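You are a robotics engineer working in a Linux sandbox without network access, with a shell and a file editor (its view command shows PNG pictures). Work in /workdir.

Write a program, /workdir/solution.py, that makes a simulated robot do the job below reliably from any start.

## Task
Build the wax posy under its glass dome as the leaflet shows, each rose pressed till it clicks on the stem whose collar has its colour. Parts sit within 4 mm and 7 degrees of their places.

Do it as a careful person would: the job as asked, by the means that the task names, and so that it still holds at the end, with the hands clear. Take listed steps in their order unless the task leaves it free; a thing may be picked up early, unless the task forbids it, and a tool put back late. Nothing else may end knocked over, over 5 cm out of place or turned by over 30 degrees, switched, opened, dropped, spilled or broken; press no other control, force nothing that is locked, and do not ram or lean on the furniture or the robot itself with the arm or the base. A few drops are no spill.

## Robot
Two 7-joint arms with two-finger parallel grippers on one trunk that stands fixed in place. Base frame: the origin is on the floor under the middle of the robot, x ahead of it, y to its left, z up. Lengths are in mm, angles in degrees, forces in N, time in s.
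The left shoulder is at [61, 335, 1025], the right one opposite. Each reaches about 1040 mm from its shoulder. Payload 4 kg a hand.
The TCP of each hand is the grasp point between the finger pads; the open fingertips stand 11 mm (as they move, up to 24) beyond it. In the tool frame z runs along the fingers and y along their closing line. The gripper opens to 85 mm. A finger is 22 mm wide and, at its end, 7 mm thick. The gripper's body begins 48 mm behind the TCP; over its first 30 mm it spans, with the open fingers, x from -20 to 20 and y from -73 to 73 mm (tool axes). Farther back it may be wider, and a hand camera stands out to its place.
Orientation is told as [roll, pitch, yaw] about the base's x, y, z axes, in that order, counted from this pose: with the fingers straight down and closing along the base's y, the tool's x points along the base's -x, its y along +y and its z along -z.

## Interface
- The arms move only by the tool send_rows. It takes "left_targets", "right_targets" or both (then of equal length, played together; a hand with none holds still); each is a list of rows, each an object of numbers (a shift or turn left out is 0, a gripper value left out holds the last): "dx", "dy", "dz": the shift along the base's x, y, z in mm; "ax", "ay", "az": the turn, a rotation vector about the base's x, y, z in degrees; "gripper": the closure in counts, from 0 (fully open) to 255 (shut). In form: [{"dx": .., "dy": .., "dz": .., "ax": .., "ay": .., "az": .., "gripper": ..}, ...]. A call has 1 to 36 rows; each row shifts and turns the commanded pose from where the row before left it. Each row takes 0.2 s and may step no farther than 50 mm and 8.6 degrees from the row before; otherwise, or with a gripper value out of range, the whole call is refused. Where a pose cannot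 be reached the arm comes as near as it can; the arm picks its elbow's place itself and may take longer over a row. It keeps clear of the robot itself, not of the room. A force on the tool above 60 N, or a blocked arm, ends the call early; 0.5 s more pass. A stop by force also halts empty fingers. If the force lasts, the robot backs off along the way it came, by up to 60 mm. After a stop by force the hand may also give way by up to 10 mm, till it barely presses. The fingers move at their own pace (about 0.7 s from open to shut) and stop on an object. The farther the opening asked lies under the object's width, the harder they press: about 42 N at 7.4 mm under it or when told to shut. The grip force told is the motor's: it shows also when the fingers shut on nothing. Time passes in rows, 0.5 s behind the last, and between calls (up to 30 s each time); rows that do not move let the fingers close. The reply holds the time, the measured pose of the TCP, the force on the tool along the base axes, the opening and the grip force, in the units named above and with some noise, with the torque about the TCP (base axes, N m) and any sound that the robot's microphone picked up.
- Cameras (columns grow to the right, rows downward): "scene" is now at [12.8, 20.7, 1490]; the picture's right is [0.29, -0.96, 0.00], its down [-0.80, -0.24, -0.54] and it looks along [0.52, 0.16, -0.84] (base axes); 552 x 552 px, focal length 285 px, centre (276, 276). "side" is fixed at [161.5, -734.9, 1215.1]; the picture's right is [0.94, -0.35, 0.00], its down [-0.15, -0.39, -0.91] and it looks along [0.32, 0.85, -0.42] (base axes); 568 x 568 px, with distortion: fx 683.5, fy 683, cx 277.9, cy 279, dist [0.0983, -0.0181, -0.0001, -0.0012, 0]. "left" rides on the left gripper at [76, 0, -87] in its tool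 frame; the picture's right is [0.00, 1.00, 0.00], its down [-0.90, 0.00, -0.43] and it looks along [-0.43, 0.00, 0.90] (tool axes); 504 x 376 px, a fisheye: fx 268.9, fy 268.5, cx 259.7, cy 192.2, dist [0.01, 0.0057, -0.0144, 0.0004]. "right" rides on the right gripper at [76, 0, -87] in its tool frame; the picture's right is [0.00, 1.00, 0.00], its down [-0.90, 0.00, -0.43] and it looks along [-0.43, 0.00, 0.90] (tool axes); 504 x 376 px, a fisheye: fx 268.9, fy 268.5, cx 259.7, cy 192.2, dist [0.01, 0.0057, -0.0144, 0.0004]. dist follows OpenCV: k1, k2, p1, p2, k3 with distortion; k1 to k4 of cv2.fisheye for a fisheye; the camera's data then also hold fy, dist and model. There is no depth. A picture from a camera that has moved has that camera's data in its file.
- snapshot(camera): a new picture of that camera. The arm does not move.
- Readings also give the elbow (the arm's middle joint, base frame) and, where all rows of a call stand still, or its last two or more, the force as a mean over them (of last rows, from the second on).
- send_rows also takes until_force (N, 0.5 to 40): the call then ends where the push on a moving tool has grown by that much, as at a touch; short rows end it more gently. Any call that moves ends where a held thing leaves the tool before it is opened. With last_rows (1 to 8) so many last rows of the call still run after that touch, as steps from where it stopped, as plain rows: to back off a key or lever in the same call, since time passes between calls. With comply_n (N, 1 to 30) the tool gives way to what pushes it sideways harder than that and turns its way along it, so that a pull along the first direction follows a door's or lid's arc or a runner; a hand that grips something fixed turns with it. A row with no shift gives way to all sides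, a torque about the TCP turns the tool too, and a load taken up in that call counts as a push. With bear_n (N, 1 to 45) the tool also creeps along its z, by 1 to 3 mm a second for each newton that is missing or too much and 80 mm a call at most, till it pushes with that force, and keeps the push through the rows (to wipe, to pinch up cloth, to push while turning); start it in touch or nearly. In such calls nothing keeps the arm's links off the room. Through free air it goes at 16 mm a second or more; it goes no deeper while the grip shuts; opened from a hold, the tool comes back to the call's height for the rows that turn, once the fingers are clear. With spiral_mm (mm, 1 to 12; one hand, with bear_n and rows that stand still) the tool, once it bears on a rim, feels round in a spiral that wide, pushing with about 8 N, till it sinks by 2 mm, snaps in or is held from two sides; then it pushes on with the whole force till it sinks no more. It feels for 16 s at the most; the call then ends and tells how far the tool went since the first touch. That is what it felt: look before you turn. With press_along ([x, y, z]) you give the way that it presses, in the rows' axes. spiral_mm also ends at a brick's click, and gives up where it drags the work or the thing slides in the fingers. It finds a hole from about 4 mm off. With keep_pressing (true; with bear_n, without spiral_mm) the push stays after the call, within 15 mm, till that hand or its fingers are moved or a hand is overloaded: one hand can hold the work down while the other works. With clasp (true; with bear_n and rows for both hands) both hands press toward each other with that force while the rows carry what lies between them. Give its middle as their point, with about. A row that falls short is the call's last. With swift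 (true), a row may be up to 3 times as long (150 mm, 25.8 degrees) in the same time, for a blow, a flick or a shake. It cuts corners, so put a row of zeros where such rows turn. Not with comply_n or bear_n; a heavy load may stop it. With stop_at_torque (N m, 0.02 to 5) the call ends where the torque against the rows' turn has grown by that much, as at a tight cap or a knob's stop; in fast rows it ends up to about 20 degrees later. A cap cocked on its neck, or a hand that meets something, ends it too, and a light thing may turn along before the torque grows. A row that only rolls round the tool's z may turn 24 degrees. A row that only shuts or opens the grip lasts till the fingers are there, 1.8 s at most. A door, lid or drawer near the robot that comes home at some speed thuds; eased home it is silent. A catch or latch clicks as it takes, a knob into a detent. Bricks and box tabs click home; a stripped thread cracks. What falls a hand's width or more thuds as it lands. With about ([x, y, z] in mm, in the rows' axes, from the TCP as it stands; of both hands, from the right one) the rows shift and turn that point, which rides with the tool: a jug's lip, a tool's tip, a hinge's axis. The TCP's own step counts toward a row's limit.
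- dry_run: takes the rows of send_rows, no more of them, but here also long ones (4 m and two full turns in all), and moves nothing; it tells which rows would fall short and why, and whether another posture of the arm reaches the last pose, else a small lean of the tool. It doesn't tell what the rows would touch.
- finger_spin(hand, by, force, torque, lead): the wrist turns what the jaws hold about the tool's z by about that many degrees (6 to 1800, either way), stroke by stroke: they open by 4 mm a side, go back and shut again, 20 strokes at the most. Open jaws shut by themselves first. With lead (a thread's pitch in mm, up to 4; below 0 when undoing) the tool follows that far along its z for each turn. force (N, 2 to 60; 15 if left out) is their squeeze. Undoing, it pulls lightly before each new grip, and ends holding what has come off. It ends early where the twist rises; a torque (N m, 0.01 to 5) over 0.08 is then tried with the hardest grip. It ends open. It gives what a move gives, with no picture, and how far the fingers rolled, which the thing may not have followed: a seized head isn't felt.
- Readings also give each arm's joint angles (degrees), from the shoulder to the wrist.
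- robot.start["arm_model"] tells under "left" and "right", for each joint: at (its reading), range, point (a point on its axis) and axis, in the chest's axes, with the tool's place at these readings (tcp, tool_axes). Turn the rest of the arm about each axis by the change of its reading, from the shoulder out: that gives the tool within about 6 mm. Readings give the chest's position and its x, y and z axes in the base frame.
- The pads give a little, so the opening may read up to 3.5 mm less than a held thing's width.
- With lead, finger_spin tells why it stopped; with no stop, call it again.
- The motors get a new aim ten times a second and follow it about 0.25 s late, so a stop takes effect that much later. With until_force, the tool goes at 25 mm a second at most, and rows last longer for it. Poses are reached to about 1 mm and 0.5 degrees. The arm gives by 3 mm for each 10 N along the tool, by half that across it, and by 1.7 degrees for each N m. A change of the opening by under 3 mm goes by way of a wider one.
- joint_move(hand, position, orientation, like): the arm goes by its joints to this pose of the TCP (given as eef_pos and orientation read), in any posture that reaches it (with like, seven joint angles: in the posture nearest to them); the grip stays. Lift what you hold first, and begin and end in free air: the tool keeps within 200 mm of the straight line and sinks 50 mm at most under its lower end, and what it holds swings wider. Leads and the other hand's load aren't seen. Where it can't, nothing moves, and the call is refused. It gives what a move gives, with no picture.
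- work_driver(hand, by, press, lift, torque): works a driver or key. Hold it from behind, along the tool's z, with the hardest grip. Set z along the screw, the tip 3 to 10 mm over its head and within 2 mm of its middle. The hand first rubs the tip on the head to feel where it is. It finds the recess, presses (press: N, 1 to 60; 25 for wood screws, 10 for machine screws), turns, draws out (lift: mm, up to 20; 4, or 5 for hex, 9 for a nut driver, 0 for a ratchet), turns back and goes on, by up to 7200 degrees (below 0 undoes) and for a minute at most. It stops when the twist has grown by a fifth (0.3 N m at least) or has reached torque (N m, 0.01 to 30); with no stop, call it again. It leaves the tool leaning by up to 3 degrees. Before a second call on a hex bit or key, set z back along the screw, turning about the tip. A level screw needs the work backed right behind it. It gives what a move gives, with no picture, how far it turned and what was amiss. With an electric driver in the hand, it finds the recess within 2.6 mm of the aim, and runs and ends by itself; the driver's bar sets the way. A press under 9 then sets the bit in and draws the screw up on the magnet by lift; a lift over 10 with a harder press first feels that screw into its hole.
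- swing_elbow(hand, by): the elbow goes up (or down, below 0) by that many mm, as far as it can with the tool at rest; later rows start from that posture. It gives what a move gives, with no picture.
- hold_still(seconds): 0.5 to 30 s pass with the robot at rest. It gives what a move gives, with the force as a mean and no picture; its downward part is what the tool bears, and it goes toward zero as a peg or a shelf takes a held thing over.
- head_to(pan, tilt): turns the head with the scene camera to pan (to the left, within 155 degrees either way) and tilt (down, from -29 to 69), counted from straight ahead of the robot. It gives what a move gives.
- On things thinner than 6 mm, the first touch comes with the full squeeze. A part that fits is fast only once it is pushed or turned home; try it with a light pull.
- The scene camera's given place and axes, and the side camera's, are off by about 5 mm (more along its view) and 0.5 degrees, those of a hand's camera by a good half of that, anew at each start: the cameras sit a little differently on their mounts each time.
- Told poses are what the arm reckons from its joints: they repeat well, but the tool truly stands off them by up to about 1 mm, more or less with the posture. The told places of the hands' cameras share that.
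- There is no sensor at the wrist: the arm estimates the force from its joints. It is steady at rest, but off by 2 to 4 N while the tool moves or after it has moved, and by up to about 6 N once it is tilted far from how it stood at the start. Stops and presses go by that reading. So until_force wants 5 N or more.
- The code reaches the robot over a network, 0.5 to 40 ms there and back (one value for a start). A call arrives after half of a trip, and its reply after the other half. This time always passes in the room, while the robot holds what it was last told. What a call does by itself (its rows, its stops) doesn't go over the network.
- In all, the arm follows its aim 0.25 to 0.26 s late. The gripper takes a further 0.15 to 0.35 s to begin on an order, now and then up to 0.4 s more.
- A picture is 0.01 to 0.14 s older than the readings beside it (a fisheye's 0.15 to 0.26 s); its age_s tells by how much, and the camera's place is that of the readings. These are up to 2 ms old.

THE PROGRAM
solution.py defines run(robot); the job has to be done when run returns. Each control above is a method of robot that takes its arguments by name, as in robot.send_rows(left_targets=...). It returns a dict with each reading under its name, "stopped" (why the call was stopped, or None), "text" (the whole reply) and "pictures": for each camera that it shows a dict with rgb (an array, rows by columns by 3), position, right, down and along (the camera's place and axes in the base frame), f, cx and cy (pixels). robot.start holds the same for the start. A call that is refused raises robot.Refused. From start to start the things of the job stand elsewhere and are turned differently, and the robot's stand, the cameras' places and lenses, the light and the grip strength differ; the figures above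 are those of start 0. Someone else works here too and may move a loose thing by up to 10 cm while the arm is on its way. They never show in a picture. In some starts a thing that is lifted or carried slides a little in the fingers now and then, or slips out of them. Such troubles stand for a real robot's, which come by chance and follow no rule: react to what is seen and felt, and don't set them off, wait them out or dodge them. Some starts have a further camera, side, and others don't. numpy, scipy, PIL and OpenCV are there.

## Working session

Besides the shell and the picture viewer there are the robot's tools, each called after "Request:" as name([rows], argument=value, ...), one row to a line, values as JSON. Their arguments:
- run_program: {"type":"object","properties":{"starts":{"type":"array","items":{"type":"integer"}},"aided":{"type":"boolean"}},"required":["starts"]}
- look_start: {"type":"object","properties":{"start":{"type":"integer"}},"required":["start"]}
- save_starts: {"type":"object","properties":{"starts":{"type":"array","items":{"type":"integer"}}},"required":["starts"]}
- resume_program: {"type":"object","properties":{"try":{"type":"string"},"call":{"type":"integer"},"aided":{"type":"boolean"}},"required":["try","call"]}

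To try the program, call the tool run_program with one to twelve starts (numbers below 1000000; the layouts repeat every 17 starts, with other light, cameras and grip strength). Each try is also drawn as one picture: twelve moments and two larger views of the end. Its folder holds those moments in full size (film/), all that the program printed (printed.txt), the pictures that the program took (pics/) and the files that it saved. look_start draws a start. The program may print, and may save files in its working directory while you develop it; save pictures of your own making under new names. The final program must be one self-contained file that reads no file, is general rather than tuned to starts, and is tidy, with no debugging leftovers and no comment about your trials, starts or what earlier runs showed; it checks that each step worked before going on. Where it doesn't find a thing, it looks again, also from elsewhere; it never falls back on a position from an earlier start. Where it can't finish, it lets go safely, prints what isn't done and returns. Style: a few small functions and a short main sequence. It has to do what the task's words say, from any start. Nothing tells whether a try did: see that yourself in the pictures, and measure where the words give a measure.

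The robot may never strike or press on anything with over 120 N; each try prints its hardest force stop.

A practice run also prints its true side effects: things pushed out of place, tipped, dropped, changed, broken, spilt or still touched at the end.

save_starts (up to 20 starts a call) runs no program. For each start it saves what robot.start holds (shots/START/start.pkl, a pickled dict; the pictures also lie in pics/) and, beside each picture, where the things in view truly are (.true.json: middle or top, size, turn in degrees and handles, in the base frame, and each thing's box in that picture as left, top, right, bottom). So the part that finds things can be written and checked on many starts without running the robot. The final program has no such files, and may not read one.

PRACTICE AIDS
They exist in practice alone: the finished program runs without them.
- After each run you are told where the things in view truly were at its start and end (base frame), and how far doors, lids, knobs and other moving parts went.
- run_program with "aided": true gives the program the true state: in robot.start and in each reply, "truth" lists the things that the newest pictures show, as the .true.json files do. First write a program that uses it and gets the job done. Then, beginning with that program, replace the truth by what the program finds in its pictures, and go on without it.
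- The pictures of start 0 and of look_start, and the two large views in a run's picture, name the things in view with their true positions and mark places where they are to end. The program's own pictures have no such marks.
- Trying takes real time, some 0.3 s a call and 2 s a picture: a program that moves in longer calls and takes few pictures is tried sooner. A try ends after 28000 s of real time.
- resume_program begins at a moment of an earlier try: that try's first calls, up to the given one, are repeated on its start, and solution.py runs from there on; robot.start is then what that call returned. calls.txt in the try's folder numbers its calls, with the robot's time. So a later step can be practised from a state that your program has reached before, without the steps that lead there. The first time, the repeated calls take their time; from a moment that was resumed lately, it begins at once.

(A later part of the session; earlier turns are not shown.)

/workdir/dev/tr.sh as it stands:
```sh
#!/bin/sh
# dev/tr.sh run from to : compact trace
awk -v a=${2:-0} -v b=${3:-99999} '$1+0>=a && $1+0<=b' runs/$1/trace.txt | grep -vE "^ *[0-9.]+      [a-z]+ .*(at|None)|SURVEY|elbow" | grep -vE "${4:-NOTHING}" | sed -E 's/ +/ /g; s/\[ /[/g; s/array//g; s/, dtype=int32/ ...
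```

```bash
cd /workdir && dev/tr.sh 015_start14 0 9999 "look|still True" | cut -c1-190
```

```text
 54.5 PLAN holder right direct cost 0.3 [440.1 55.4 786.3 -69.6 0. 0. ] open 29 lean 0 cpu 0.3
 80.7 still False score 0.33/1.00 moved [0. 0. 0.] at [440.9 55.2 756.8] tilt 0 yaw 20 ERR [-33.1 -44.8 0.8] tt 0 yaw 170.0
 80.7 take False opening 28.8 F [-1.1, 0.0, 0.3]
 95.6 INSPECT holder score 0.98 at [474.2 100.3 756.8] tilt 0 yaw 20 ERR [0.2 0.3 0.8] tt 0 yaw 170.0 cpu 1
 95.6 PLAN holder right direct cost 0.5 [474.2 100.3 786.3 -55.4 0. 0. ] open 29 lean 0 cpu 0.3
 108.6 take True opening 15.6 F [-1.4, -1.5, -1.4]
 115.8 refresh base share 0.69 presence 0.23 moved [1. -0.6 -0.5] at [599.7 0.3 753.8] tilt 0 ERR [-0.3 0.3 0.8] tt 0 yaw -90.0
 115.8 hold share 0.90 moved [-0.6 -0.3 1. ] [0. 0.4 -0. ] at [598.4 0.4 834.3] tilt 1 yaw -0 ERR [-0.6 -0.6 0.3] tt 0 yaw 150.0
 118.1 refresh base share 0.81 presence 0.32 moved [0.1 -0.2 -0.2] at [599.8 0. 753.6] tilt 0 ERR [-0.2 0. 0.6] tt 0 yaw -90.0
 124.8 feel left -0.2 of 9 xy [0.2 -0.3] F [0.6, -1.7, 1.2]
 125.8 slid False share 0.91 [-0. 0. -0.6] [-0.2 0.2 0.2] at [599.8 -0.3 773.8] tilt 0 yaw -0 ERR [-0.2 -0.3 -0.2] tt 0 yaw 150.0
 129.0 refresh holder share 0.95 presence 0.93 moved [0.2 -0. -0. ] at [600. 0. 774.] tilt 0 yaw -0 ERR [-0. 0. 0.] tt 0 yaw 150.0
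 129.0 PLAN leaf right direct cost 2.2 [599.3 155.9 766. -189.8 -7.7 -44.3] open 36 lean 28 cpu 0.1
 143.0 take True opening 22.8 F [-0.6, -1.3, -3.0]
 153.1 refresh holder share 0.92 presence 0.90 moved [-0.5 0.7 -0.1] at [599.5 0.7 774. ] tilt 0 yaw -0 ERR [-0.5 0.7 -0. ] tt 0 yaw 150.0
 153.1 hold share 0.81 moved [1. -0.8 2.2] [0. 1.3 1.3] at [618.5 -33.9 875.9] tilt 2 yaw -151 ERR [0.5 0.1 -0.1] tt 0 yaw -153.0
 155.4 refresh holder share 0.97 presence 0.84 moved [0.3 -0.3 0.1] at [599.8 0.4 774.1] tilt 0 yaw -0 ERR [-0.2 0.4 0.1] tt 0 yaw 150.0
 162.4 feel left -0.1 of 11 xy [0.8 0.2] F [0.0, 0.1, 1.1]
 163.3 slid False share 0.56 [-0.7 -0. 0.8] [-0.1 -1.7 0.1] at [619.4 -32.6 788.1] tilt 0 yaw -151 ERR [0.4 -0.6 0.1] tt 2 yaw -153.0
 166.7 refresh leaf share 0.62 presence 1.00 moved [0.4 -0.2 -0.4] at [620.1 -34. 787.2] tilt 4 yaw -150 ERR [0.1 -0. 0.2] tt 4 yaw -150.0
 172.4 PLAN leaf left direct cost 9.1 [532.6 120.9 766.2 207.4 13.4 -25.7] open 36 lean 44 cpu 0.1
 186.3 take True opening 22.8 F [0.3, 2.8, 0.1]
 197.0 refresh holder share 0.85 presence 0.72 moved [-0.3 0.8 -0. ] at [599.5 1.2 774. ] tilt 0 yaw -0 ERR [-0.5 0.2 0. ] tt 0 yaw 150.0
 197.0 hold share 0.84 moved [0.3 0. 1.8] [-0.2 1.2 1.5] at [619.9 33.8 876.8] tilt 2 yaw -31 ERR [-1.1 -0.2 0.8] tt 0 yaw -34.0
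 199.3 refresh holder share 0.84 presence 0.76 moved [0.4 -0.4 0.7] at [599.9 0.8 774.8] tilt 0 yaw -0 ERR [-0.1 -0.2 0.8] tt 0 yaw 150.0
 206.1 feel left -0.5 of 11 xy [0.1 0.1] F [-0.4, 2.0, 0.3]
 207.0 slid False share 0.46 [-1.4 0.3 0.5] [-0.1 -0.5 0.5] at [619.3 33.7 788.3] tilt 0 yaw -30 ERR [-0.7 -0.3 0.3] tt 2 yaw -33.0
 210.0 refresh leaf share 0.68 presence 1.00 moved [0.2 0.4 -0.2] at [620.4 34.9 788.2] tilt 3 yaw -32 ERR [-0.6 0.9 0.2] tt 1 yaw -33.0
 210.0 PLAN leaf left ROUGH cost 2.7 [483.4 -75.9 769. 45. 0. 0. ] open 32 lean 73 cpu 0.6
 221.4 take True opening 22.4 F [0.0, 1.8, 1.5]
 233.8 feel left -0.0 of 11 xy [0.2 -0.2] F [-1.0, 2.3, 1.5]
 236.2 laid down [467.7 193.4 840.5 62.4 0.2 -0.2]
 250.8 INSPECT leaf score 0.87 at [463.8 185.9 744.1] tilt 73 yaw 153 ERR [-2.2 -1.1 1.1] tt 73 yaw 153.0 cpu 3
 250.8 PLAN leaf left direct cost 7.3 [453.7 166.5 763.2 242.5 52.3 -27.2] open 36 lean 14 cpu 0.1
 273.3 take True opening 22.8 F [1.5, 2.7, 0.0]
 281.7 refresh holder share 0.78 presence 1.00 moved [-0.9 -0.3 -1.6] at [599.1 0.5 773.2] tilt 0 yaw -1 ERR [-1.9 -0.5 -0.8] tt 0 yaw 149.0
 281.7 hold share 0.79 moved [-1.4 0.2 1.6] [-0.6 0.2 1.5] at [560.1 1.1 877.4] tilt 1 yaw 88 ERR [-0.9 -0.9 0.4] tt 1 yaw 86.0
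 284.0 refresh holder share 0.79 presence 0.88 moved [-0.1 -0.5 0.2] at [599. 0.1 773.3] tilt 0 yaw -1 ERR [-2. -0.9 -0.7] tt 0 yaw 149.0
 290.9 feel left 1.0 of 11 xy [0.2 -0.4] F [-1.0, 2.3, 3.7]
 291.8 slid False share 0.52 [-0.6 0.2 0.7] [-0. 0. 0.2] at [561.1 0.2 788.3] tilt 0 yaw 89 ERR [-1.9 -0.8 0.3] tt 1 yaw 87.0
 295.1 refresh leaf share 0.65 presence 1.00 moved [-0.2 -0.2 0.3] at [559.6 0.2 787.3] tilt 3 yaw 89 ERR [-1.4 -0.8 0.3] tt 4 yaw 89.0
 295.1 PLAN yellow stem left direct cost 1.7 [598.5 -113.6 798.2 270. -20. 0. ] open 23 lean 20 cpu 0.2
 307.6 take True opening 9.6 F [0.0, 1.7, 1.5]
 325.3 refresh holder share 0.78 presence 0.89 moved [1.5 0.5 0.3] at [600.4 0.5 773.6] tilt 0 yaw -1 ERR [-0.6 0.5 -0.4] tt 0 yaw 149.0
 325.3 hold share 0.76 moved [-0.1 0.1 2.2] [-0.5 0.5 0.4] at [584.6 -24.4 874.2] tilt 1 ERR [0.6 0.6 -0.8] tt 0 yaw -9.0
 327.6 refresh holder share 0.75 presence 0.90 moved [0.4 -0.2 -0.2] at [600.8 0.3 773.4] tilt 0 yaw -1 ERR [-0.2 0.3 -0.6] tt 0 yaw 149.0
 335.1 feel left -0.5 of 13 xy [0.3 -0.1] F [0.2, 2.6, 1.0]
 336.1 slid False share 0.51 [-0.3 -0.4 -0.2] [-0.2 -2.8 0.1] at [586. -24.9 783.9] tilt 0 ERR [1. 0.1 -1.1] tt 1 yaw -9.0
 339.1 refresh holder share 0.71 presence 0.87 moved [-0.1 -0.5 0.3] at [600.7 -0.2 773.7] tilt 0 yaw -1 ERR [0.7 -0.2 -0.3] tt 0 yaw 149.0
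 339.1 refresh yellow stem share 0.70 presence 0.83 moved [0. -0.1 0. ] at [585.5 -25.5 784.7] tilt 1 ERR [0.5 0.5 -0.3] tt 0 yaw -9.0
 345.2 PLAN red stem right direct cost 1.9 [587.8 -192.7 811.2 -90. -20. -0. ] open 23 lean 20 cpu 0.2
 358.9 take True opening 9.6 F [-1.0, -2.3, 0.1]
 371.3 refresh holder share 0.67 presence 0.97 moved [-1. 0.6 -0.2] at [599.7 0.4 773.4] tilt 0 yaw -0 ERR [-0.3 0.4 -0.6] tt 0 yaw 149.0
 371.3 hold share 0.84 moved [-0.5 -0.1 1.6] [-0.5 -0. 0.3] at [586.9 26.4 911.5] tilt 1 ERR [-0.1 1.4 -0.5] tt 0 yaw 96.0
 373.8 refresh holder share 0.66 presence 0.87 moved [0.4 -0.4 0.6] at [600. -0. 774.1] tilt 0 yaw -1 ERR [0. -0. 0.1] tt 0 yaw 149.0
 382.0 feel left -0.6 of 13 xy [0.6 -0. ] F [-0.5, -1.2, -0.4]
 382.9 slid False share 0.78 [-0.3 0. 0.2] [0.1 -2.6 -0.1] at [586.4 25.4 791. ] tilt 0 ERR [-0.6 0.4 -1. ] tt 1 yaw 96.0
 386.7 refresh holder share 0.63 presence 0.86 moved [0.3 0.2 -0.1] at [600.3 0.2 774. ] tilt 0 yaw -1 ERR [-0.7 0.2 -0. ] tt 0 yaw 149.0
 386.7 refresh red stem share 0.66 presence 0.66 moved [-0. 0. -0.1] at [586.3 25.8 791.4] tilt 0 ERR [-0.7 0.8 0.4] tt 0 yaw 96.0
 386.7 PLAN pink stem right direct cost 0.3 [595. -165.6 824.2 -255. 19.3 5.2] open 23 lean 20 cpu 0.3
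 398.2 take True opening 9.6 F [0.7, -1.8, 0.7]
 404.7 refresh holder share 0.67 presence 0.90 moved [-1. 0.7 -1.6] at [599.3 0.9 772.4] tilt 0 yaw -2 ERR [-1.7 0.9 -1.6] tt 0 yaw 149.0
 404.7 hold share 0.89 moved [-0.2 0.1 0.9] [-0.4 -0.3 0.1] at [629.6 0.4 947.8] tilt 1 ERR [-0.4 0.4 -0.2] tt 0 yaw -114.0
 407.7 refresh holder share 0.66 presence 0.91 moved [0.8 -0.2 1.3] at [600.1 0.7 773.7] tilt 0 yaw -1 ERR [-0.9 0.7 -0.3] tt 0 yaw 149.0
 415.0 feel left 0.0 of 13 xy [-0. -0.2] F [-2.2, -2.3, 1.3]
 415.9 slid False share 0.57 [-0.2 -0. 0.4] [0.3 -1.8 -0.2] at [629.1 -0.1 797.8] tilt 0 ERR [0.1 0.9 -0.2] tt 0 yaw -115.0
 419.1 refresh holder share 0.64 presence 0.90 moved [-0.3 -0.2 0. ] at [599.8 0.5 773.7] tilt 0 yaw -2 ERR [-0.2 0.5 -0.3] tt 0 yaw 149.0
 419.1 refresh pink stem share 0.62 presence 0.75 moved [0.1 0.1 0.1] at [629.6 0.5 797.8] tilt 2 ERR [-0.4 0.5 -0.2] tt 2 yaw -115.0
 419.1 PLAN white stem right direct cost 0.3 [582. -244.9 853.2 -270. 20. -0. ] open 23 lean 20 cpu 0.3
 431.3 take True opening 9.6 F [-1.4, -1.3, 0.0]
 439.2 refresh holder share 0.59 presence 0.89 moved [-0.2 0.5 -1.6] at [599.6 1. 772.2] tilt 0 yaw -2 ERR [-0.4 1. -1.8] tt 0 yaw 149.0
 439.2 hold share 0.85 moved [-0.1 0.4 2.4] [0. -0.4 -0. ] at [599.7 1.3 959.7] tilt 0 ERR [-0.3 1.3 -0.3] tt 0 yaw -100.0
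 442.7 refresh holder share 0.64 presence 0.90 moved [0.5 -0. 1.4] at [600. 0.9 773.6] tilt 0 yaw -1 ERR [0. 0.9 -0.4] tt 0 yaw 149.0
 454.5 feel left -0.3 of 26 xy [1.2 -0.5] F [-2.0, -3.5, 1.8]
 455.4 slid False share 0.56 [-0.2 -0. 0. ] [-0.5 -0.7 0.3] at [601.5 0.1 811.8] tilt 0 ERR [0.5 0.1 -0.2] tt 0 yaw -99.0
 458.4 refresh holder share 0.54 presence 0.88 moved [0. -0.1 0.3] at [600.1 0.8 773.8] tilt 0 yaw 0 ERR [-0.9 0.8 -0.2] tt 0 yaw 149.0
 458.4 refresh white stem share 0.62 presence 0.78 moved [0.3 0. -0.1] at [600.6 0.6 812.2] tilt 0 ERR [-0.4 0.6 0.2] tt 0 yaw -99.0
 458.4 PLAN yellow rose right direct cost 0.2 [614.8 -319.5 777.9 -270. 20. 0. ] open 51 lean 20 cpu 0.3
 471.7 take True opening 38.4 F [-0.9, -0.1, 0.1]
 478.7 refresh holder share 0.63 presence 0.81 moved [-0.1 0.8 -0.2] at [600. 1.7 773.7] tilt 0 yaw -2 ERR [-1. 1.7 -0.3] tt 0 yaw 149.0
 478.7 refresh yellow stem share 0.59 presence 0.88 moved [0.2 -0.2 -0.3] at [585. -24. 784.4] tilt 2 ERR [-1. 1. -0.6] tt 0 yaw -10.0
 478.7 hold share 0.78 moved [-0.4 -0.2 0.6] [-0.1 -1.1 0. ] at [585. -25.4 873.8] tilt 2 ERR [-0. -0.4 -0.2] tt 1 yaw -43.0
 480.8 refresh holder share 0.58 presence 0.88 moved [0.4 -0.6 0.3] at [600.3 1.1 773.9] tilt 0 yaw -2 ERR [-0.7 1.1 -0.1] tt 0 yaw 149.0
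 480.8 refresh yellow stem share 0.56 presence 0.82 moved [0. -0.1 -0.1] at [585.4 -24.5 784.9] tilt 2 ERR [-0.6 0.5 -0.1] tt 0 yaw -10.0
 486.3 reply {'heard': 'snap'}
 487.0 feel left 0.5 of 8 xy [-0.3 1.2] snap F [-0.8, -0.2, 2.5]
 490.0 refresh yellow rose share 0.60 presence 1.00 moved [-0.3 -0. 0.3] at [585.5 -25.3 814.9] tilt 0 ERR [-0.5 -0.3 -0.1] tt 1 yaw -43.0
 490.0 PLAN red rose right direct cost 0.2 [508. -291.3 777.9 -255. 19.3 5.2] open 51 lean 20 cpu 0.3
 502.4 take True opening 38.4 F [-1.0, -2.4, -0.3]
 511.1 refresh holder share 0.49 presence 0.64 moved [-0.2 -0.6 0.2] at [600.1 0.5 774.2] tilt 0 yaw -1 ERR [-0.9 0.5 0.2] tt 0 yaw 149.0
 511.1 refresh red stem share 0.18 presence 0.00 moved [0. 0. 0.] at [586.3 26. 791.7] tilt 0 ERR [-0.7 1. 0.7] tt 0 yaw 96.0
 511.1 MISHAP the red stem is not where it was aim<put (([589.9, 21.3, 907.2, -240. , 17.2, 10.2]), ([32, 53, 22, 52, -37, 82, -70]))
 524.1 feel left -9.3 of 8 xy [-0.5 0.2] F [-1.3, -3.1, 0.1]
 526.6 laid down [460.5 174.8 847.6 -255.2 19.3 4.9]
 596.3 PLAN red rose right direct cost 0.7 [454.3 181.9 777.2 -15. -5.2 -19.3] open 51 lean 20 cpu 0.3
 615.4 take True opening 38.4 F [-1.7, -1.0, 0.3]
 621.7 refresh holder share 0.58 presence 0.88 moved [0.6 -0.7 -0.2] at [600.7 -0.2 773.9] tilt 0 yaw -1 ERR [-0.3 -0.2 -0.1] tt 0 yaw 149.0
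 621.7 refresh red stem share 0.53 presence 0.63 moved [-0. 0.1 -0. ] at [586.7 25.4 791.4] tilt 1 ERR [-0.3 0.4 0.4] tt 0 yaw 96.0
 621.7 hold share 0.77 moved [0.1 0.4 -1.1] [0. 1.5 -0.1] at [586.7 26.4 888.4] tilt 2 ERR [-0.3 0.4 0.4] tt 0 yaw 80.0
 623.8 refresh holder share 0.62 presence 0.90 moved [0.1 -0. -0. ] at [600.8 -0.3 773.9] tilt 0 yaw -1 ERR [-0.2 -0.3 -0.1] tt 0 yaw 149.0
 623.8 refresh red stem share 0.56 presence 0.65 moved [-0.1 -0.1 -0. ] at [586.7 25.3 791.4] tilt 0 ERR [-0.3 0.3 0.4] tt 0 yaw 96.0
 629.2 reply {'heard': 'snap'}
 630.0 feel left 0.8 of 8 xy [-1.1 0.8] snap F [-2.9, -0.7, 0.9]
 632.9 refresh red rose share 0.73 presence 0.94 moved [0.2 0.3 -0. ] at [587. 25.9 827.6] tilt 1 ERR [0. 0.9 -0.4] tt 1 yaw 80.0
 632.9 PLAN pink rose right direct cost 0.4 [431.9 -218.9 787.2 -105. -19.3 5.2] open 51 lean 20 cpu 0.3
 645.7 take True opening 38.8 F [-2.3, -0.9, -0.9]
 654.3 refresh holder share 0.39 presence 0.40 moved [-0.6 0.4 -0.1] at [600.2 0.1 773.8] tilt 0 yaw -2 ERR [-0.8 0.1 -0.2] tt 0 yaw 149.0
 654.3 refresh pink stem share 0.84 presence 0.73 moved [-0.1 -0.4 -0.1] at [629. -1. 797.7] tilt 1 ERR [-1. 0. -0.3] tt 0 yaw -115.0
 654.3 hold share 0.72 moved [0.4 0.1 -0.7] [-0.3 0.7 0.2] at [630. 1.2 900.5] tilt 1 ERR [-1. 0.2 0.5] tt 0 yaw 102.0
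 656.6 refresh holder share 0.37 presence 0.40 moved [0.3 -0.2 -0.2] at [600.5 -0.1 773.6] tilt 0 yaw 1 ERR [-0.5 -0.1 -0.4] tt 0 yaw 149.0
 656.6 refresh pink stem share 0.70 presence 0.64 moved [-0.1 -0.4 -0.1] at [629.6 -0.7 797.5] tilt 1 ERR [-0.4 0.3 -0.5] tt 0 yaw -115.0
 661.8 reply {'heard': 'snap'}
 662.5 feel left 0.8 of 8 xy [-0.7 0.1] snap F [-2.3, 0.0, 0.4]
 665.6 refresh pink rose share 0.81 presence 0.98 moved [1.6 2.4 0.7] at [631.4 1.4 841. ] tilt 1 ERR [-0.6 0.4 -0. ] tt 2 yaw 102.0
 665.6 PLAN white rose right direct cost 0.5 [433. -70.6 777.2 -75. -19.3 -5.2] open 51 lean 20 cpu 0.3
 677.7 take True opening 38.4 F [-1.6, -1.0, -0.4]
 684.9 refresh holder share 0.43 presence 0.47 moved [0. 0.3 -0.2] at [600.6 0.1 773.4] tilt 0 yaw 1 ERR [-0.4 0.1 -0.6] tt 0 yaw 148.0
 684.9 refresh white stem share 0.63 presence 0.78 moved [0.1 0.3 -0. ] at [600.7 0.3 811.9] tilt 0 ERR [-0.3 0.3 -0.1] tt 0 yaw -100.0
 684.9 hold share 0.33 moved [0. 0. 0.] [0. 0. 0.] at [601.3 0.6 929.5] tilt 0 ERR [0.3 0.6 -0.5] tt 1 yaw 67.0
 687.0 refresh holder share 0.45 presence 0.53 moved [0.2 -0.1 0.4] at [600.7 0. 773.8] tilt 0 yaw -0 ERR [-0.3 0. -0.2] tt 0 yaw 148.0
 687.0 refresh white stem share 0.52 presence 0.78 moved [0.1 0.1 -0.1] at [600.9 0.1 812.2] tilt 0 ERR [-0.1 0.1 0.2] tt 0 yaw -100.0
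 692.1 reply {'heard': 'snap'}
 692.9 feel left 0.3 of 8 xy [0.1 1. ] snap F [-0.4, -0.4, -1.1]
 695.8 refresh white rose share 0.68 presence 0.83 moved [1.3 1.6 1. ] at [602.2 2.1 870.5] tilt 1 ERR [-0.8 1.1 0.5] tt 1 yaw 67.0
 701.3 PLAN dome left direct cost 3.2 [583.6 289.9 929. 90. 12. 0. ] open 35 lean 12 cpu 0.5
 714.1 take True opening 21.6 F [1.9, 2.6, 1.8]
 723.0 refresh base share 0.55 presence 0.35 moved [-1.3 0.1 -0.2] at [598.4 0.2 753.4] tilt 0 ERR [-1.6 0.2 0.4] tt 0 yaw -90.0
 723.0 hold share 0.82 moved [-0.9 -0.4 0.4] [0.1 0.3 -0. ] at [600.5 0.1 998.6] tilt 0 ERR [-0.5 0.1 0.6] tt 0 yaw 8.0
 726.2 refresh base share 0.55 presence 0.14 moved [0.3 0. 0.5] at [598.8 0.2 753.9] tilt 0 ERR [-1.2 0.2 0.9] tt 0 yaw -90.0
 726.2 hold share 0.67 moved [2.7 0.2 -2.6] [-0. -1. 0.1] at [595.9 -0.3 873.5] tilt 1 ERR [-3.1 -0.3 2.5] tt 0 yaw 7.0
 732.4 feel left 2.9 of 9 xy [-0.5 -0.8] F [-0.8, 2.7, -0.6]
 733.4 slid False share 0.55 [0.3 -0. -0.5] [-0. -0.2 -0.1] at [598.5 -0.7 852.3] tilt 0 ERR [-2.5 0.3 2.3] tt 1 yaw 8.0
 736.7 refresh dome share 0.66 presence 0.99 moved [-0.2 -0.7 0. ] at [599.2 -0.6 849.6] tilt 0 ERR [-0.8 0.4 0.6] tt 0 yaw 8.0
```

View /workdir/runs/015_start14/film.png

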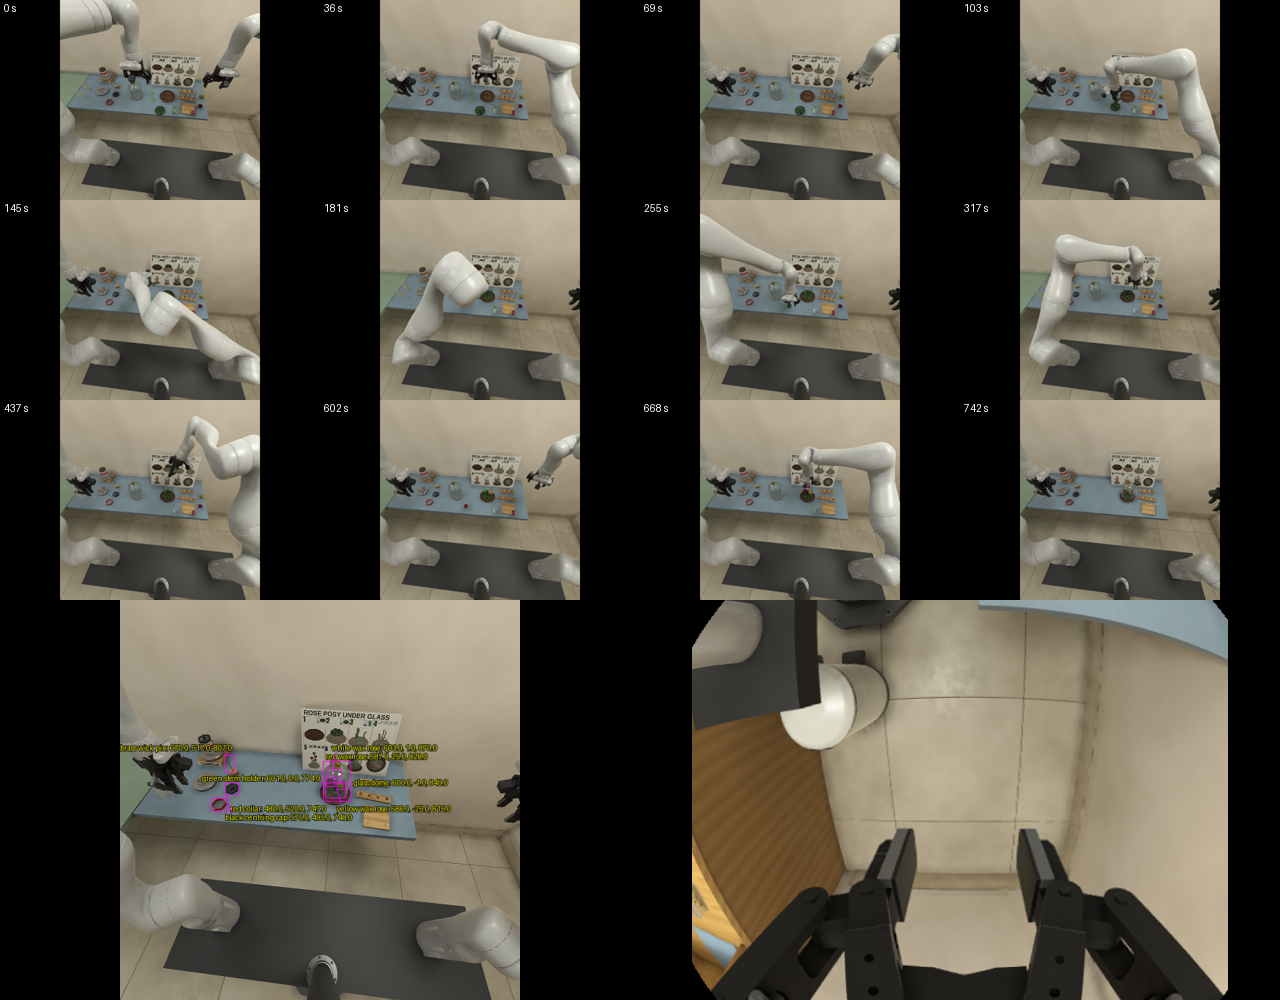

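```bash
cd /workdir && ls -la --time-style=full-iso runs/015_start*/log.pkl runs/015_start*/film.png solution.py | cut -c30-; dev/tr.sh 015_start0 0 9999 "look|still True|refresh|slid False| hold " | cut -c1-250
```

```text
87505 1970-01-01 00:00:00.000000000 +0000 runs/015_start0/film.png
68038 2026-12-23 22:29:16.157277482 +0000 runs/015_start0/log.pkl
42551 1970-01-01 00:00:00.000000000 +0000 runs/015_start12/film.png
33355 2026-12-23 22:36:49.817299170 +0000 runs/015_start12/log.pkl
64906 1970-01-01 00:00:00.000000000 +0000 runs/015_start14/film.png
57964 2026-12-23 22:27:50.177273371 +0000 runs/015_start14/log.pkl
66935 1970-01-01 00:00:00.000000000 +0000 runs/015_start5/film.png
32483 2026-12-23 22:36:09.677297251 +0000 runs/015_start5/log.pkl
70416 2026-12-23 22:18:36.911811207 +0000 solution.py
 55.6 MISHAP there is no way to take the holder choose (([401.9, -225.2, 997.2, -0.2, 0. , -19.9]), ([-58, 18, -97, 120, 39, 51, 120]))
 148.5 PLAN holder right direct cost 0.4 [296.4 169.1 785.3 -36.6 0. 0. ] open 29 lean 0 cpu 0.3
 186.3 take True opening 15.1 F [0.8, 0.0, 1.1]
 203.4 feel left -0.3 of 9 xy [0.3 0.3] F [0.5, -0.2, -1.3]
 224.0 INSPECT leaf score 0.79 at [335.1 -186.5 743.2] tilt 73 yaw 94 ERR [1.1 -0.5 0.2] tt 73 yaw 94.0 cpu 7
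 243.4 INSPECT leaf score 0.84 at [299.2 -171.5 743.2] tilt 73 yaw 12 ERR [1.2 0.5 0.2] tt 73 yaw 12.0 cpu 5
 262.4 INSPECT leaf score 0.85 at [615.7 -175.9 743.2] tilt 73 yaw -28 ERR [1.7 0.1 0.2] tt 73 yaw -28.0 cpu 4
 271.4 PLAN leaf left direct cost 4.7 [319.1 -187.7 766.3 184.1 2.7 -36.9] open 36 lean 36 cpu 0.4
 287.6 take True opening 22.9 F [-0.3, -0.6, 0.6]
 307.2 feel left 0.4 of 11 xy [0.2 -0.7] F [0.9, -1.6, 3.0]
 311.2 PLAN leaf left ROUGH cost 3.7 [298.2 -178.9 765.7 90. 0. 0. ] open 34 lean 73 cpu 2.0
 325.2 take True opening 22.4 F [-0.9, -0.1, 0.2]
 341.7 feel left -0.7 of 11 xy [0.4 -0.1] F [0.2, 0.7, 1.5]
 344.2 laid down [503.4 244.4 835.9 198.2 -0. 0.4]
 362.2 INSPECT leaf score 0.94 at [496.4 244.3 743.2] tilt 73 yaw 119 ERR [-1.6 0.3 0.2] tt 73 yaw 119.0 cpu 5
 372.2 PLAN leaf right direct cost 7.8 [481.2 235.7 765.2 -150.7 14.2 -25.3] open 36 lean 44 cpu 0.1
 387.7 take True opening 22.9 F [-1.3, 1.6, 0.5]
 406.5 feel left 0.5 of 11 xy [0.2 0.4] F [0.4, -0.1, 3.7]
 410.5 PLAN leaf right ROUGH cost 5.6 [617. -177.4 764.4 -105. 43.5 -11.6] open 36 lean 117 cpu 1.4
 429.4 take True opening 23.1 F [-0.8, 1.1, -2.2]
 448.6 feel left -0.8 of 11 xy [0. -0.4] F [0.1, -0.4, -1.3]
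 451.6 laid down [521.3 350.5 834.2 -77.2 44.1 9.6]
 476.8 INSPECT leaf score 0.90 at [518.4 354. 743.2] tilt 73 yaw -2 ERR [-0.6 1. 0.2] tt 73 yaw -2.0 cpu 2
 476.8 PLAN leaf left direct cost 5.1 [519.1 374.4 763.6 88. -53. 1.8] open 36 lean 20 cpu 0.0
 493.6 take True opening 22.9 F [-2.6, 1.0, 0.7]
 512.1 feel left 1.2 of 11 xy [0.3 -0.5] F [-1.2, -0.3, 4.3]
 516.2 PLAN yellow stem left direct cost 0.4 [464.4 -16.9 797.2 225. -14.1 14.1] open 23 lean 20 cpu 0.3
 528.2 take True opening 9.6 F [-2.7, -0.1, 0.7]
 546.8 feel left 1.3 of 13 xy [0.4 -0.3] F [0.4, -1.4, 4.5]
 556.2 PLAN red stem right direct cost 1.8 [458.9 -95.2 810.2 -75. -19.3 -5.2] open 23 lean 20 cpu 0.3
 570.6 take True opening 9.6 F [0.4, -0.1, 1.9]
 577.4 reply {'stopped': 'stopped in row 21 (right hand): the held thing left the tool; the commanded pose is now the measured one', 'heard': 'thud', 'stopped in row 21 (
 577.4 MISHAP the right arm was stopped: stopped in row 21 (right hand): the held thing left the tool; the commanded pose is now the measured one send<go<travel (([448.1,
 665.1 INSPECT red stem score 0.76 at [483.3 0.9 745.2] tilt 87 ERR [1.3 -0.1 1.2] tt 87 yaw 86.0 cpu 2
 665.1 MISHAP there is no way to take the red stem choose (([468.9, -65.3, 848. , 0.1, 0.1, -0.4]), ([10, 41, -35, 94, 29, 53, 122]))
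 758.4 INSPECT red stem score 0.74 at [483.7 0.9 744.8] tilt 88 ERR [1.7 -0.1 0.8] tt 87 yaw 86.0 cpu 2
 758.4 MISHAP there is no way to take the red stem choose (([468.7, -65.7, 850.5, -0.3, 0.1, -0.1]), ([9, 42, -38, 93, 31, 54, 120]))
 850.0 INSPECT red stem score 0.73 at [483.8 0.7 744.1] tilt 87 ERR [1.8 -0.3 0.1] tt 87 yaw 86.0 cpu 2
 850.0 MISHAP there is no way to take the red stem choose (([469.1, -64.9, 849.2, -0.2, -0.1, -0.4]), ([8, 43, -41, 93, 33, 55, 118]))
```

```bash
cd /workdir && W=230 dev/tr.sh 015_start12 0 9999 "look|still True|slid False"; echo; W=230 dev/tr.sh 015_start5 0 9999 "look|still True|refresh|slid False| hold "
```

```text
 59.9 MISHAP there is no way to take the holder choose (([396.8, -278.2, 997.8, -11.2, -4.3, -19.4]), ([-35, -4, -48, 122, 8, 42, 150]))
 150.3 PLAN holder right direct cost 0.4 [343.2 192.1 785.2 -40.3 0. 0. ] open 29 lean 0 cpu 0.3
 180.7 still False score 0.23/0.99 moved [0. 0. 0.] at [343.9 191.2 755.8] tilt 0 yaw 5 ERR [33.9 49.2 -0.2] tt 0 yaw -87.0
 180.7 take False opening 28.8 F [0.0, 0.4, 1.9]
 204.2 INSPECT holder score 0.85 at [309.7 141.9 756.3] tilt 1 yaw 3 ERR [-0.3 -0.1 0.3] tt 0 yaw -87.0 cpu 1
 212.6 PLAN holder right direct cost 1.6 [310. 141.6 785.8 -86.5 0.5 0.5] open 29 lean 0 cpu 0.4
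 226.9 take True opening 15.4 F [-0.8, -0.9, 3.2]
 232.6 refresh base share 0.70 presence 0.29 moved [-0.4 -1.2 0.6] at [449.8 48.8 753.8] tilt 0 ERR [-0.2 -1.2 0.8] tt 0 yaw -90.0
 232.6 hold share 0.88 moved [-0.1 -0.7 0.5] [-0.5 -0.5 -0.2] at [449.8 50.1 833.1] tilt 1 yaw 1 ERR [-0.2 -0.9 0.1] tt 1 yaw -90.0
 234.9 refresh base share 0.80 presence 0.35 moved [-0. 0.2 0.2] at [449.8 49. 754. ] tilt 0 ERR [-0.2 -1. 1. ] tt 0 yaw -90.0
 240.7 feel left -0.2 of 9 xy [-0.2 -0.1] F [-0.3, -1.3, 1.7]
 244.6 refresh holder share 0.95 presence 0.96 moved [-0.1 -0.1 -0.6] at [449.7 48.9 774. ] tilt 0 yaw -0 ERR [-0.3 -1.1 -0. ] tt 0 yaw -90.0
 267.4 INSPECT leaf score 0.93 at [414.4 175.6 743. ] tilt 73 yaw 116 ERR [-0.6 0.6 0. ] tt 73 yaw 115.0 cpu 5
 293.6 INSPECT leaf score 0.89 at [632.6 -220. 743. ] tilt 73 yaw 1 ERR [-0.4 -0. 0. ] tt 73 yaw 1.0 cpu 3
 301.9 PLAN leaf left direct cost 6.2 [491.5 200.8 765.1 69.6 -27.2 10.1] open 36 lean 44 cpu 0.1
 314.9 take True opening 22.7 F [2.7, -0.5, 4.7]
 322.5 refresh holder share 0.97 presence 0.72 moved [0.8 1.4 -0. ] at [450.5 50.4 773.9] tilt 0 yaw 0 ERR [0.5 0.4 -0.1] tt 0 yaw -90.0
 322.5 hold share 0.80 moved [0.3 -0.6 1.1] [0.6 0.6 2.4] at [469.4 81.6 876.4] tilt 2 yaw -32 ERR [0.4 0.6 0.4] tt 0 yaw -37.0
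 324.8 refresh holder share 0.90 presence 0.76 moved [-0.1 0.4 0.3] at [450.4 50.8 774.3] tilt 0 yaw 0 ERR [0.4 0.8 0.3] tt 0 yaw -90.0
 330.1 feel left 8.0 of 11 xy [0.1 -0.7] F [-1.1, 0.2, 2.4]
 333.2 refresh holder share 0.99 presence 0.72 moved [0. -0.3 -0.2] at [450.4 50.5 774.1] tilt 0 yaw -1 ERR [0.4 0.5 0.1] tt 0 yaw -91.0
 333.2 hold share 0.85 moved [-0.7 -0. -0.2] [0.9 3.1 0.3] at [469.4 84.1 878. ] tilt 3 yaw -31 ERR [0.4 0.1 1. ] tt 2 yaw -35.0
 335.1 refresh holder share 0.97 presence 0.72 moved [-0.2 -0. 0.4] at [450.3 50.5 774.4] tilt 0 yaw -1 ERR [0.3 0.5 0.4] tt 0 yaw -91.0
 335.1 hold share 0.88 moved [0.5 0.1 -0.1] [0.7 -3.2 0.4] at [470.6 83.4 878.3] tilt 3 yaw -32 ERR [0.6 0.4 0.3] tt 4 yaw -35.0
 336.9 refresh holder share 0.97 presence 0.72 moved [0.1 0.2 -0.3] at [450.4 50.7 774.1] tilt 0 yaw -1 ERR [0.4 0.7 0.1] tt 0 yaw -91.0
 336.9 hold share 0.88 moved [-0.5 -0.1 0.2] [0.6 1.3 0.3] at [469.8 83.1 878.5] tilt 1 yaw -31 ERR [0.8 0.1 0.5] tt 1 yaw -34.0
 339.3 refresh holder share 0.90 presence 0.73 moved [-0.2 0.1 0.4] at [450.2 50.8 774.5] tilt 0 yaw -1 ERR [0.2 0.8 0.5] tt 0 yaw -91.0
 346.0 feel left 0.2 of 11 xy [-0. 0.1] F [-1.3, -0.2, 3.1]
 350.1 refresh leaf share 0.66 presence 1.00 moved [0.5 0.3 -0.4] at [471.3 85.8 787.4] tilt 6 yaw -31 ERR [1.3 0.8 0.4] tt 4 yaw -31.0
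 350.1 PLAN leaf left ROUGH cost 2.2 [406.6 171.7 766.9 30. 0. 0. ] open 36 lean 73 cpu 1.5
 363.3 take True opening 22.7 F [-0.6, -0.1, 1.5]
 375.7 feel left 0.3 of 11 xy [-0. -0.1] F [0.8, -0.4, 0.8]
 378.2 laid down [309.6 -29.8 838.9 -25.9 -0. -0.1]
 391.4 INSPECT leaf score 0.93 at [316.3 -33.3 743. ] tilt 73 yaw 61 ERR [-0.7 0.7 0. ] tt 73 yaw 61.0 cpu 2
 401.0 PLAN leaf right direct cost 4.7 [299.2 -23.7 764.3 -209.4 -18.1 -32.2] open 36 lean 36 cpu 0.2
 419.3 take True opening 22.7 F [-2.8, 0.7, 8.1]
 430.2 refresh holder share 0.86 presence 0.81 moved [-0.3 -0.6 -0.8] at [449.9 50.3 773.7] tilt 0 yaw -1 ERR [-0.1 -0.7 -0.3] tt 0 yaw -91.0
 430.2 hold share 0.90 moved [0.5 0.5 2.1] [0.2 0.9 -0.4] at [469. 17.2 876.4] tilt 1 yaw -151 ERR [-0. -0.8 0.4] tt 0 yaw -150.0
 432.5 refresh holder share 0.87 presence 0.81 moved [0.1 0. 0.1] at [450. 50.3 773.9] tilt 0 yaw -1 ERR [-0. -0.7 -0.1] tt 0 yaw -91.0
 439.2 feel left 0.5 of 11 xy [0.2 0.4] F [-0.5, -0.4, 3.9]
 443.1 refresh leaf share 0.68 presence 1.00 moved [0.2 -0.3 -0.2] at [469.2 15.3 787.3] tilt 3 yaw -151 ERR [0.2 -0.7 0.3] tt 4 yaw -151.0
 443.1 PLAN leaf right ROUGH cost 6.1 [629.3 -211.5 768.4 -271.3 14.8 -10.1] open 35 lean 88 cpu 0.8
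 460.6 take True opening 23.0 F [-0.9, 0.6, 0.9]
 479.2 feel left -0.7 of 11 xy [0.3 0.4] F [-2.0, -1.0, 3.5]
 481.6 laid down [311. -33.1 839.6 -152.6 1.9 17.8]
 500.1 INSPECT leaf score 0.92 at [316.6 -26.2 743. ] tilt 73 yaw 121 ERR [-0.4 -1.2 0. ] tt 73 yaw 120.0 cpu 2
 509.6 PLAN leaf left direct cost 4.0 [300.9 -35.6 765. 210.9 23.1 -38.6] open 36 lean 28 cpu 0.2
 528.0 take True opening 22.7 F [-0.4, -0.5, -0.1]
 535.9 refresh holder share 0.82 presence 0.89 moved [-0.1 1.4 -0.1] at [449.9 51.7 773.7] tilt 0 yaw -1 ERR [-0.1 0.7 -0.3] tt 0 yaw -91.0
 535.9 hold share 0.69 moved [1. -0.9 -1.7] [-0. -3.4 1.6] at [413. 52. 878.4] tilt 3 yaw 87 ERR [1. 0. 1.4] tt 1 yaw 84.0
 537.7 refresh holder share 0.81 presence 0.90 moved [-0.2 -0.1 -0.4] at [449.7 51.6 773.4] tilt 0 yaw -1 ERR [-0.3 0.6 -0.6] tt 0 yaw -91.0
 537.7 hold share 0.64 moved [-0.5 0.1 0.5] [0.2 0.8 0.2] at [411.9 52.8 877.6] tilt 1 yaw 89 ERR [0.9 -0.2 1.6] tt 3 yaw 86.0
 540.0 refresh holder share 0.82 presence 0.81 moved [0.1 -0.1 0.4] at [449.8 51.5 773.8] tilt 0 yaw -1 ERR [-0.2 0.5 -0.2] tt 0 yaw -91.0
 546.7 feel left 0.8 of 11 xy [-0.2 -0.4] F [0.7, -0.3, 1.8]
 547.6 slid True share 0.56 [-1.4 -0.1 1.5] [-0.2 0.6 0.3] at [411.6 51.6 788.8] tilt 0 yaw 89 ERR [0.6 -0.4 0.8] tt 2 yaw 86.0
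 550.9 refresh holder share 0.78 presence 0.90 moved [0.3 -0.4 -0.4] at [450.1 51. 773.4] tilt 0 yaw -2 ERR [0.1 1. -0.6] tt 0 yaw -92.0
 550.9 hold share 0.72 moved [-0.2 -0.3 -0. ] [0.5 0.9 0.5] at [412. 51.5 877.2] tilt 1 yaw 88 ERR [1. 0.5 1.2] tt 2 yaw 86.0
 553.4 refresh holder share 0.85 presence 0.81 moved [-0.1 -0.1 0.2] at [450.1 50.9 773.6] tilt 0 yaw -2 ERR [0.1 0.9 -0.4] tt 0 yaw -92.0
 560.2 feel left 1.1 of 11 xy [0.8 -0. ] F [0.3, -1.0, 3.9]
 561.3 slid True share 0.49 [-1.5 0.2 2. ] [-0.3 -2.3 0.3] at [412.8 52.3 788.8] tilt 0 yaw 88 ERR [0.8 0.3 0.8] tt 1 yaw 86.0
 564.5 refresh holder share 0.82 presence 0.89 moved [-0.3 0.1 -0.1] at [449.8 51. 773.5] tilt 0 yaw -4 ERR [-0.2 1. -0.5] tt 0 yaw -94.0
 564.5 hold share 0.77 moved [0.3 0.2 0.1] [0.1 -0.2 0.2] at [412.1 52.2 876.9] tilt 0 yaw 88 ERR [1.1 0.2 0.9] tt 1 yaw 86.0
 566.8 refresh holder share 0.81 presence 0.81 moved [0.1 -0.1 0.4] at [449.9 50.9 773.9] tilt 0 yaw -4 ERR [-0.1 0.9 -0.1] tt 0 yaw -94.0
 573.5 feel left 0.5 of 11 xy [-0.6 -0.5] F [0.4, -0.5, 3.4]
 574.4 slid True share 0.54 [-1.9 -0.1 1.5] [-0.1 -1.7 0.3] at [413.3 52.6 788.4] tilt 0 yaw 86 ERR [1.3 -0.4 0.4] tt 2 yaw 84.0
 577.6 refresh holder share 0.82 presence 0.91 moved [1.3 -0.1 -0.3] at [451.1 50.8 773.7] tilt 0 yaw -4 ERR [0.1 0.8 -0.3] tt 0 yaw -94.0
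 577.6 hold share 0.73 moved [-0. -0.1 0.1] [0.3 0.6 0.3] at [412.3 52.8 878.3] tilt 1 yaw 86 ERR [1.3 0.8 1.3] tt 2 yaw 84.0
 579.9 refresh holder share 0.83 presence 0.81 moved [-0.5 -0.1 0.1] at [450.6 50.7 773.8] tilt 0 yaw -4 ERR [-0.4 0.7 -0.2] tt 0 yaw -94.0
 586.6 feel left 0.8 of 11 xy [0.7 -0.1] F [0.3, 0.4, 2.3]
 587.5 slid True share 0.56 [-1.7 0. 1.6] [-0.2 -2.9 0.2] at [411.4 53.2 788.6] tilt 0 yaw 86 ERR [1.4 0.2 0.6] tt 1 yaw 85.0
 590.7 refresh holder share 0.81 presence 0.88 moved [-1.3 0. -0.3] at [449.3 50.7 773.6] tilt 0 yaw -4 ERR [0.3 0.7 -0.4] tt 0 yaw -94.0
 590.7 hold share 0.75 moved [0.3 0.1 -0.3] [0.1 -0.5 0.1] at [412.4 53.6 877. ] tilt 1 yaw 86 ERR [1.4 0.6 1. ] tt 1 yaw 85.0
 593.0 refresh holder share 0.84 presence 0.81 moved [-0.3 -0. 0.5] at [449. 50.6 774.1] tilt 0 yaw -4 ERR [0. 0.6 0.1] tt 0 yaw -94.0
 599.8 feel left 0.8 of 11 xy [0.3 -0.1] F [2.3, -2.3, 3.0]
 600.8 slid True share 0.53 [-1.7 0. 1.9] [-0. -0.8 -0. ] at [411.6 55.1 788.9] tilt 1 yaw 86 ERR [1.6 0.1 0.9] tt 2 yaw 85.0
 604.2 refresh holder share 0.84 presence 0.90 moved [0.8 0.7 -0.4] at [449.8 51.3 773.6] tilt 0 yaw -6 ERR [-0.2 0.3 -0.4] tt 0 yaw -97.0
 604.2 hold share 0.75 moved [0.2 -0. -0.2] [0.3 1.2 0.1] at [411.9 53.6 878.5] tilt 1 yaw 86 ERR [1.9 0.6 1.5] tt 3 yaw 85.0
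 606.5 refresh holder share 0.81 presence 0.81 moved [-0.1 0.1 0.3] at [449.7 51.4 774. ] tilt 0 yaw -6 ERR [-0.3 0.4 -0. ] tt 0 yaw -97.0
 614.0 feel left 0.8 of 11 xy [0.3 -0.4] F [2.9, -0.2, 4.3]
 614.9 slid True share 0.50 [-2. 0.2 2.4] [-0. -2.9 0. ] at [412. 53.5 788.8] tilt 0 yaw 83 ERR [2. 0.5 0.8] tt 2 yaw 82.0
 618.8 refresh holder share 0.21 presence 0.65 moved [0. 0. 0.] at [449.7 51.4 774. ] tilt 0 yaw -6 ERR [0.7 1.4 -86. ] tt 4 yaw -97.0
 618.8 MISHAP the holder is not where it was aim<put (([425.3, 53.9, 900.7, 177. , 1.4, 27.7]), ([23, 46, -11, 70, -4, 87, -28]))
 630.0 feel left 11.5 of 11 xy [0.4 -0.9] F [-0.2, -0.4, 0.6]
 632.4 laid down [300.7 -35.2 845.3 212.5 21.4 -39.9]
 879.8 MISHAP the leaf is not found install_one (([480.1, -276.4, 1000.2, -12.6, -4.5, -19.8]), ([6, 7, -7, 112, 14, 43, 144]))
1158.1 MISHAP the leaf is not found install_one (([479.5, -277. , 1000. , -12.8, -4.5, -19.5]), ([14, 6, 1, 112, 12, 43, 146]))
1427.8 MISHAP the leaf is not found install_one (([479.7, -276.3, 999.9, -12.9, -4.8, -19.8]), ([24, 6, 11, 112, 11, 43, 147]))

 73.9 PLAN holder left direct cost 4.4 [326.6 363.7 785.9 201.1 -4.3 11.2] open 29 lean 12 cpu 0.5
 87.4 take True opening 15.1 F [0.9, -1.3, 1.5]
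 89.4 reply {'stopped': 'stopped in row 6 (left hand): the held thing left the tool; the commanded pose is now the measured one', 'stopped in row 6 (left hand)': 'the held thing left the tool; the commanded pose is now the measure
 89.4 MISHAP the left arm was stopped: stopped in row 6 (left hand): the held thing left the tool; the commanded pose is now the measured one send<go<travel (([327. , 363.5, 913.2, 200.9, -4.1, 11. ]), ([-25, 15, -19, 119, 2, 57, 
 168.2 PLAN holder left direct cost 4.3 [325.4 365.9 785.9 196.1 -3.3 11.5] open 29 lean 12 cpu 0.4
 181.8 take True opening 15.7 F [-0.2, -0.7, 0.8]
 197.6 feel left -0.6 of 9 xy [-0.2 -0.1] F [0.7, -1.6, 0.5]
 201.6 PLAN leaf left ROUGH cost 1.1 [369.9 27.2 768.7 105. 14.5 3.9] open 36 lean 88 cpu 2.0
 214.5 take True opening 22.9 F [-0.5, -0.7, 0.6]
 226.7 feel left -1.2 of 11 xy [0.5 -0. ] F [0.0, 0.1, 1.3]
 229.1 laid down [309.2 119.9 839.1 120.4 13.1 7.3]
 247.1 INSPECT leaf score 0.94 at [313. 114.1 744.2] tilt 73 yaw 30 ERR [-1. 1.1 1.2] tt 73 yaw 30.0 cpu 7
 260.4 PLAN leaf right direct cost 5.2 [303.8 129.9 766.1 -240. -39. -22.5] open 36 lean 28 cpu 0.2
 277.3 take True opening 22.9 F [-2.0, 1.6, 1.0]
 279.6 reply {'stopped': 'stopped in row 6 (right hand): the held thing left the tool; the commanded pose is now the measured one', 'stopped in row 6 (right hand)': 'the held thing left the tool; the commanded pose is now the meas
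 279.6 MISHAP the right arm was stopped: stopped in row 6 (right hand): the held thing left the tool; the commanded pose is now the measured one send<go<travel (([304.7, 130.4, 902.5, -240.1, -38.8, -22.3]), ([93, 65, 45, 50, -2, 
 380.8 INSPECT leaf score 0.92 at [305.6 129.8 750.9] tilt 115 yaw 29 ERR [-1.4 -0.2 2.9] tt 115 yaw 29.0 cpu 7
 380.8 PLAN leaf left ROUGH cost 2.6 [313. 250.7 768.3 135. 21.2 21.2] open 36 lean 103 cpu 102.9
 424.6 take True opening 22.9 F [0.4, -0.6, 0.7]
 443.0 feel left 0.1 of 11 xy [-0.3 0.4] F [0.1, 0.4, -0.1]
 445.4 laid down [307.5 453.3 840. 302.2 -25.1 -16.1]
 464.5 INSPECT leaf score 0.95 at [305.8 455.9 744.5] tilt 73 yaw -150 ERR [-0.2 -1.1 1.5] tt 73 yaw -150.0 cpu 2
 464.5 PLAN leaf left direct cost 6.5 [314.7 440.8 766.6 300.5 25. 14.7] open 36 lean 44 cpu 0.1
 485.9 take True opening 22.9 F [-0.1, 0.1, 0.5]
 510.6 feel left 0.3 of 11 xy [0.4 0.2] F [-1.1, -1.6, 1.0]
 550.8 PLAN leaf right ROUGH cost 3.8 [499.3 -182.5 769. -60. 13. 7.5] open 36 lean 88 cpu 100.7
 563.5 take True opening 23.2 F [0.2, 1.0, -1.4]
 579.0 feel left 0.7 of 11 xy [0.2 -0.4] F [1.6, 0.3, -1.6]
 581.4 laid down [339.1 180.2 840.8 -65.4 14.1 6.2]
 604.4 INSPECT leaf score 0.95 at [342. 173.5 744.5] tilt 73 yaw 30 ERR [-2. 0.5 1.5] tt 73 yaw 30.0 cpu 5
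 616.8 PLAN leaf right direct cost 8.1 [333.3 188.6 766.6 -240.1 -25.1 -14.4] open 36 lean 44 cpu 0.5
 632.2 take True opening 22.9 F [-0.9, 1.5, -0.1]
 654.0 feel left 0.4 of 11 xy [0. 0.3] F [-1.5, -1.1, 2.4]
 657.9 MISHAP there is no way to take the leaf choose (([460.8, 80.9, 853.4, -60.4, -38.8, -21.9]), ([68, 65, 13, 49, 25, 91, 54]))
 753.9 MISHAP there is no way to take the leaf choose (([480.2, -223.7, 1000.3, -0.2, -0.3, -20.1]), ([28, 7, 11, 111, 7, 42, 157]))
 848.8 MISHAP there is no way to take the leaf choose (([478.9, -224.2, 1001.2, -0.4, -0.4, -20.3]), ([31, 7, 14, 111, 6, 42, 157]))
```

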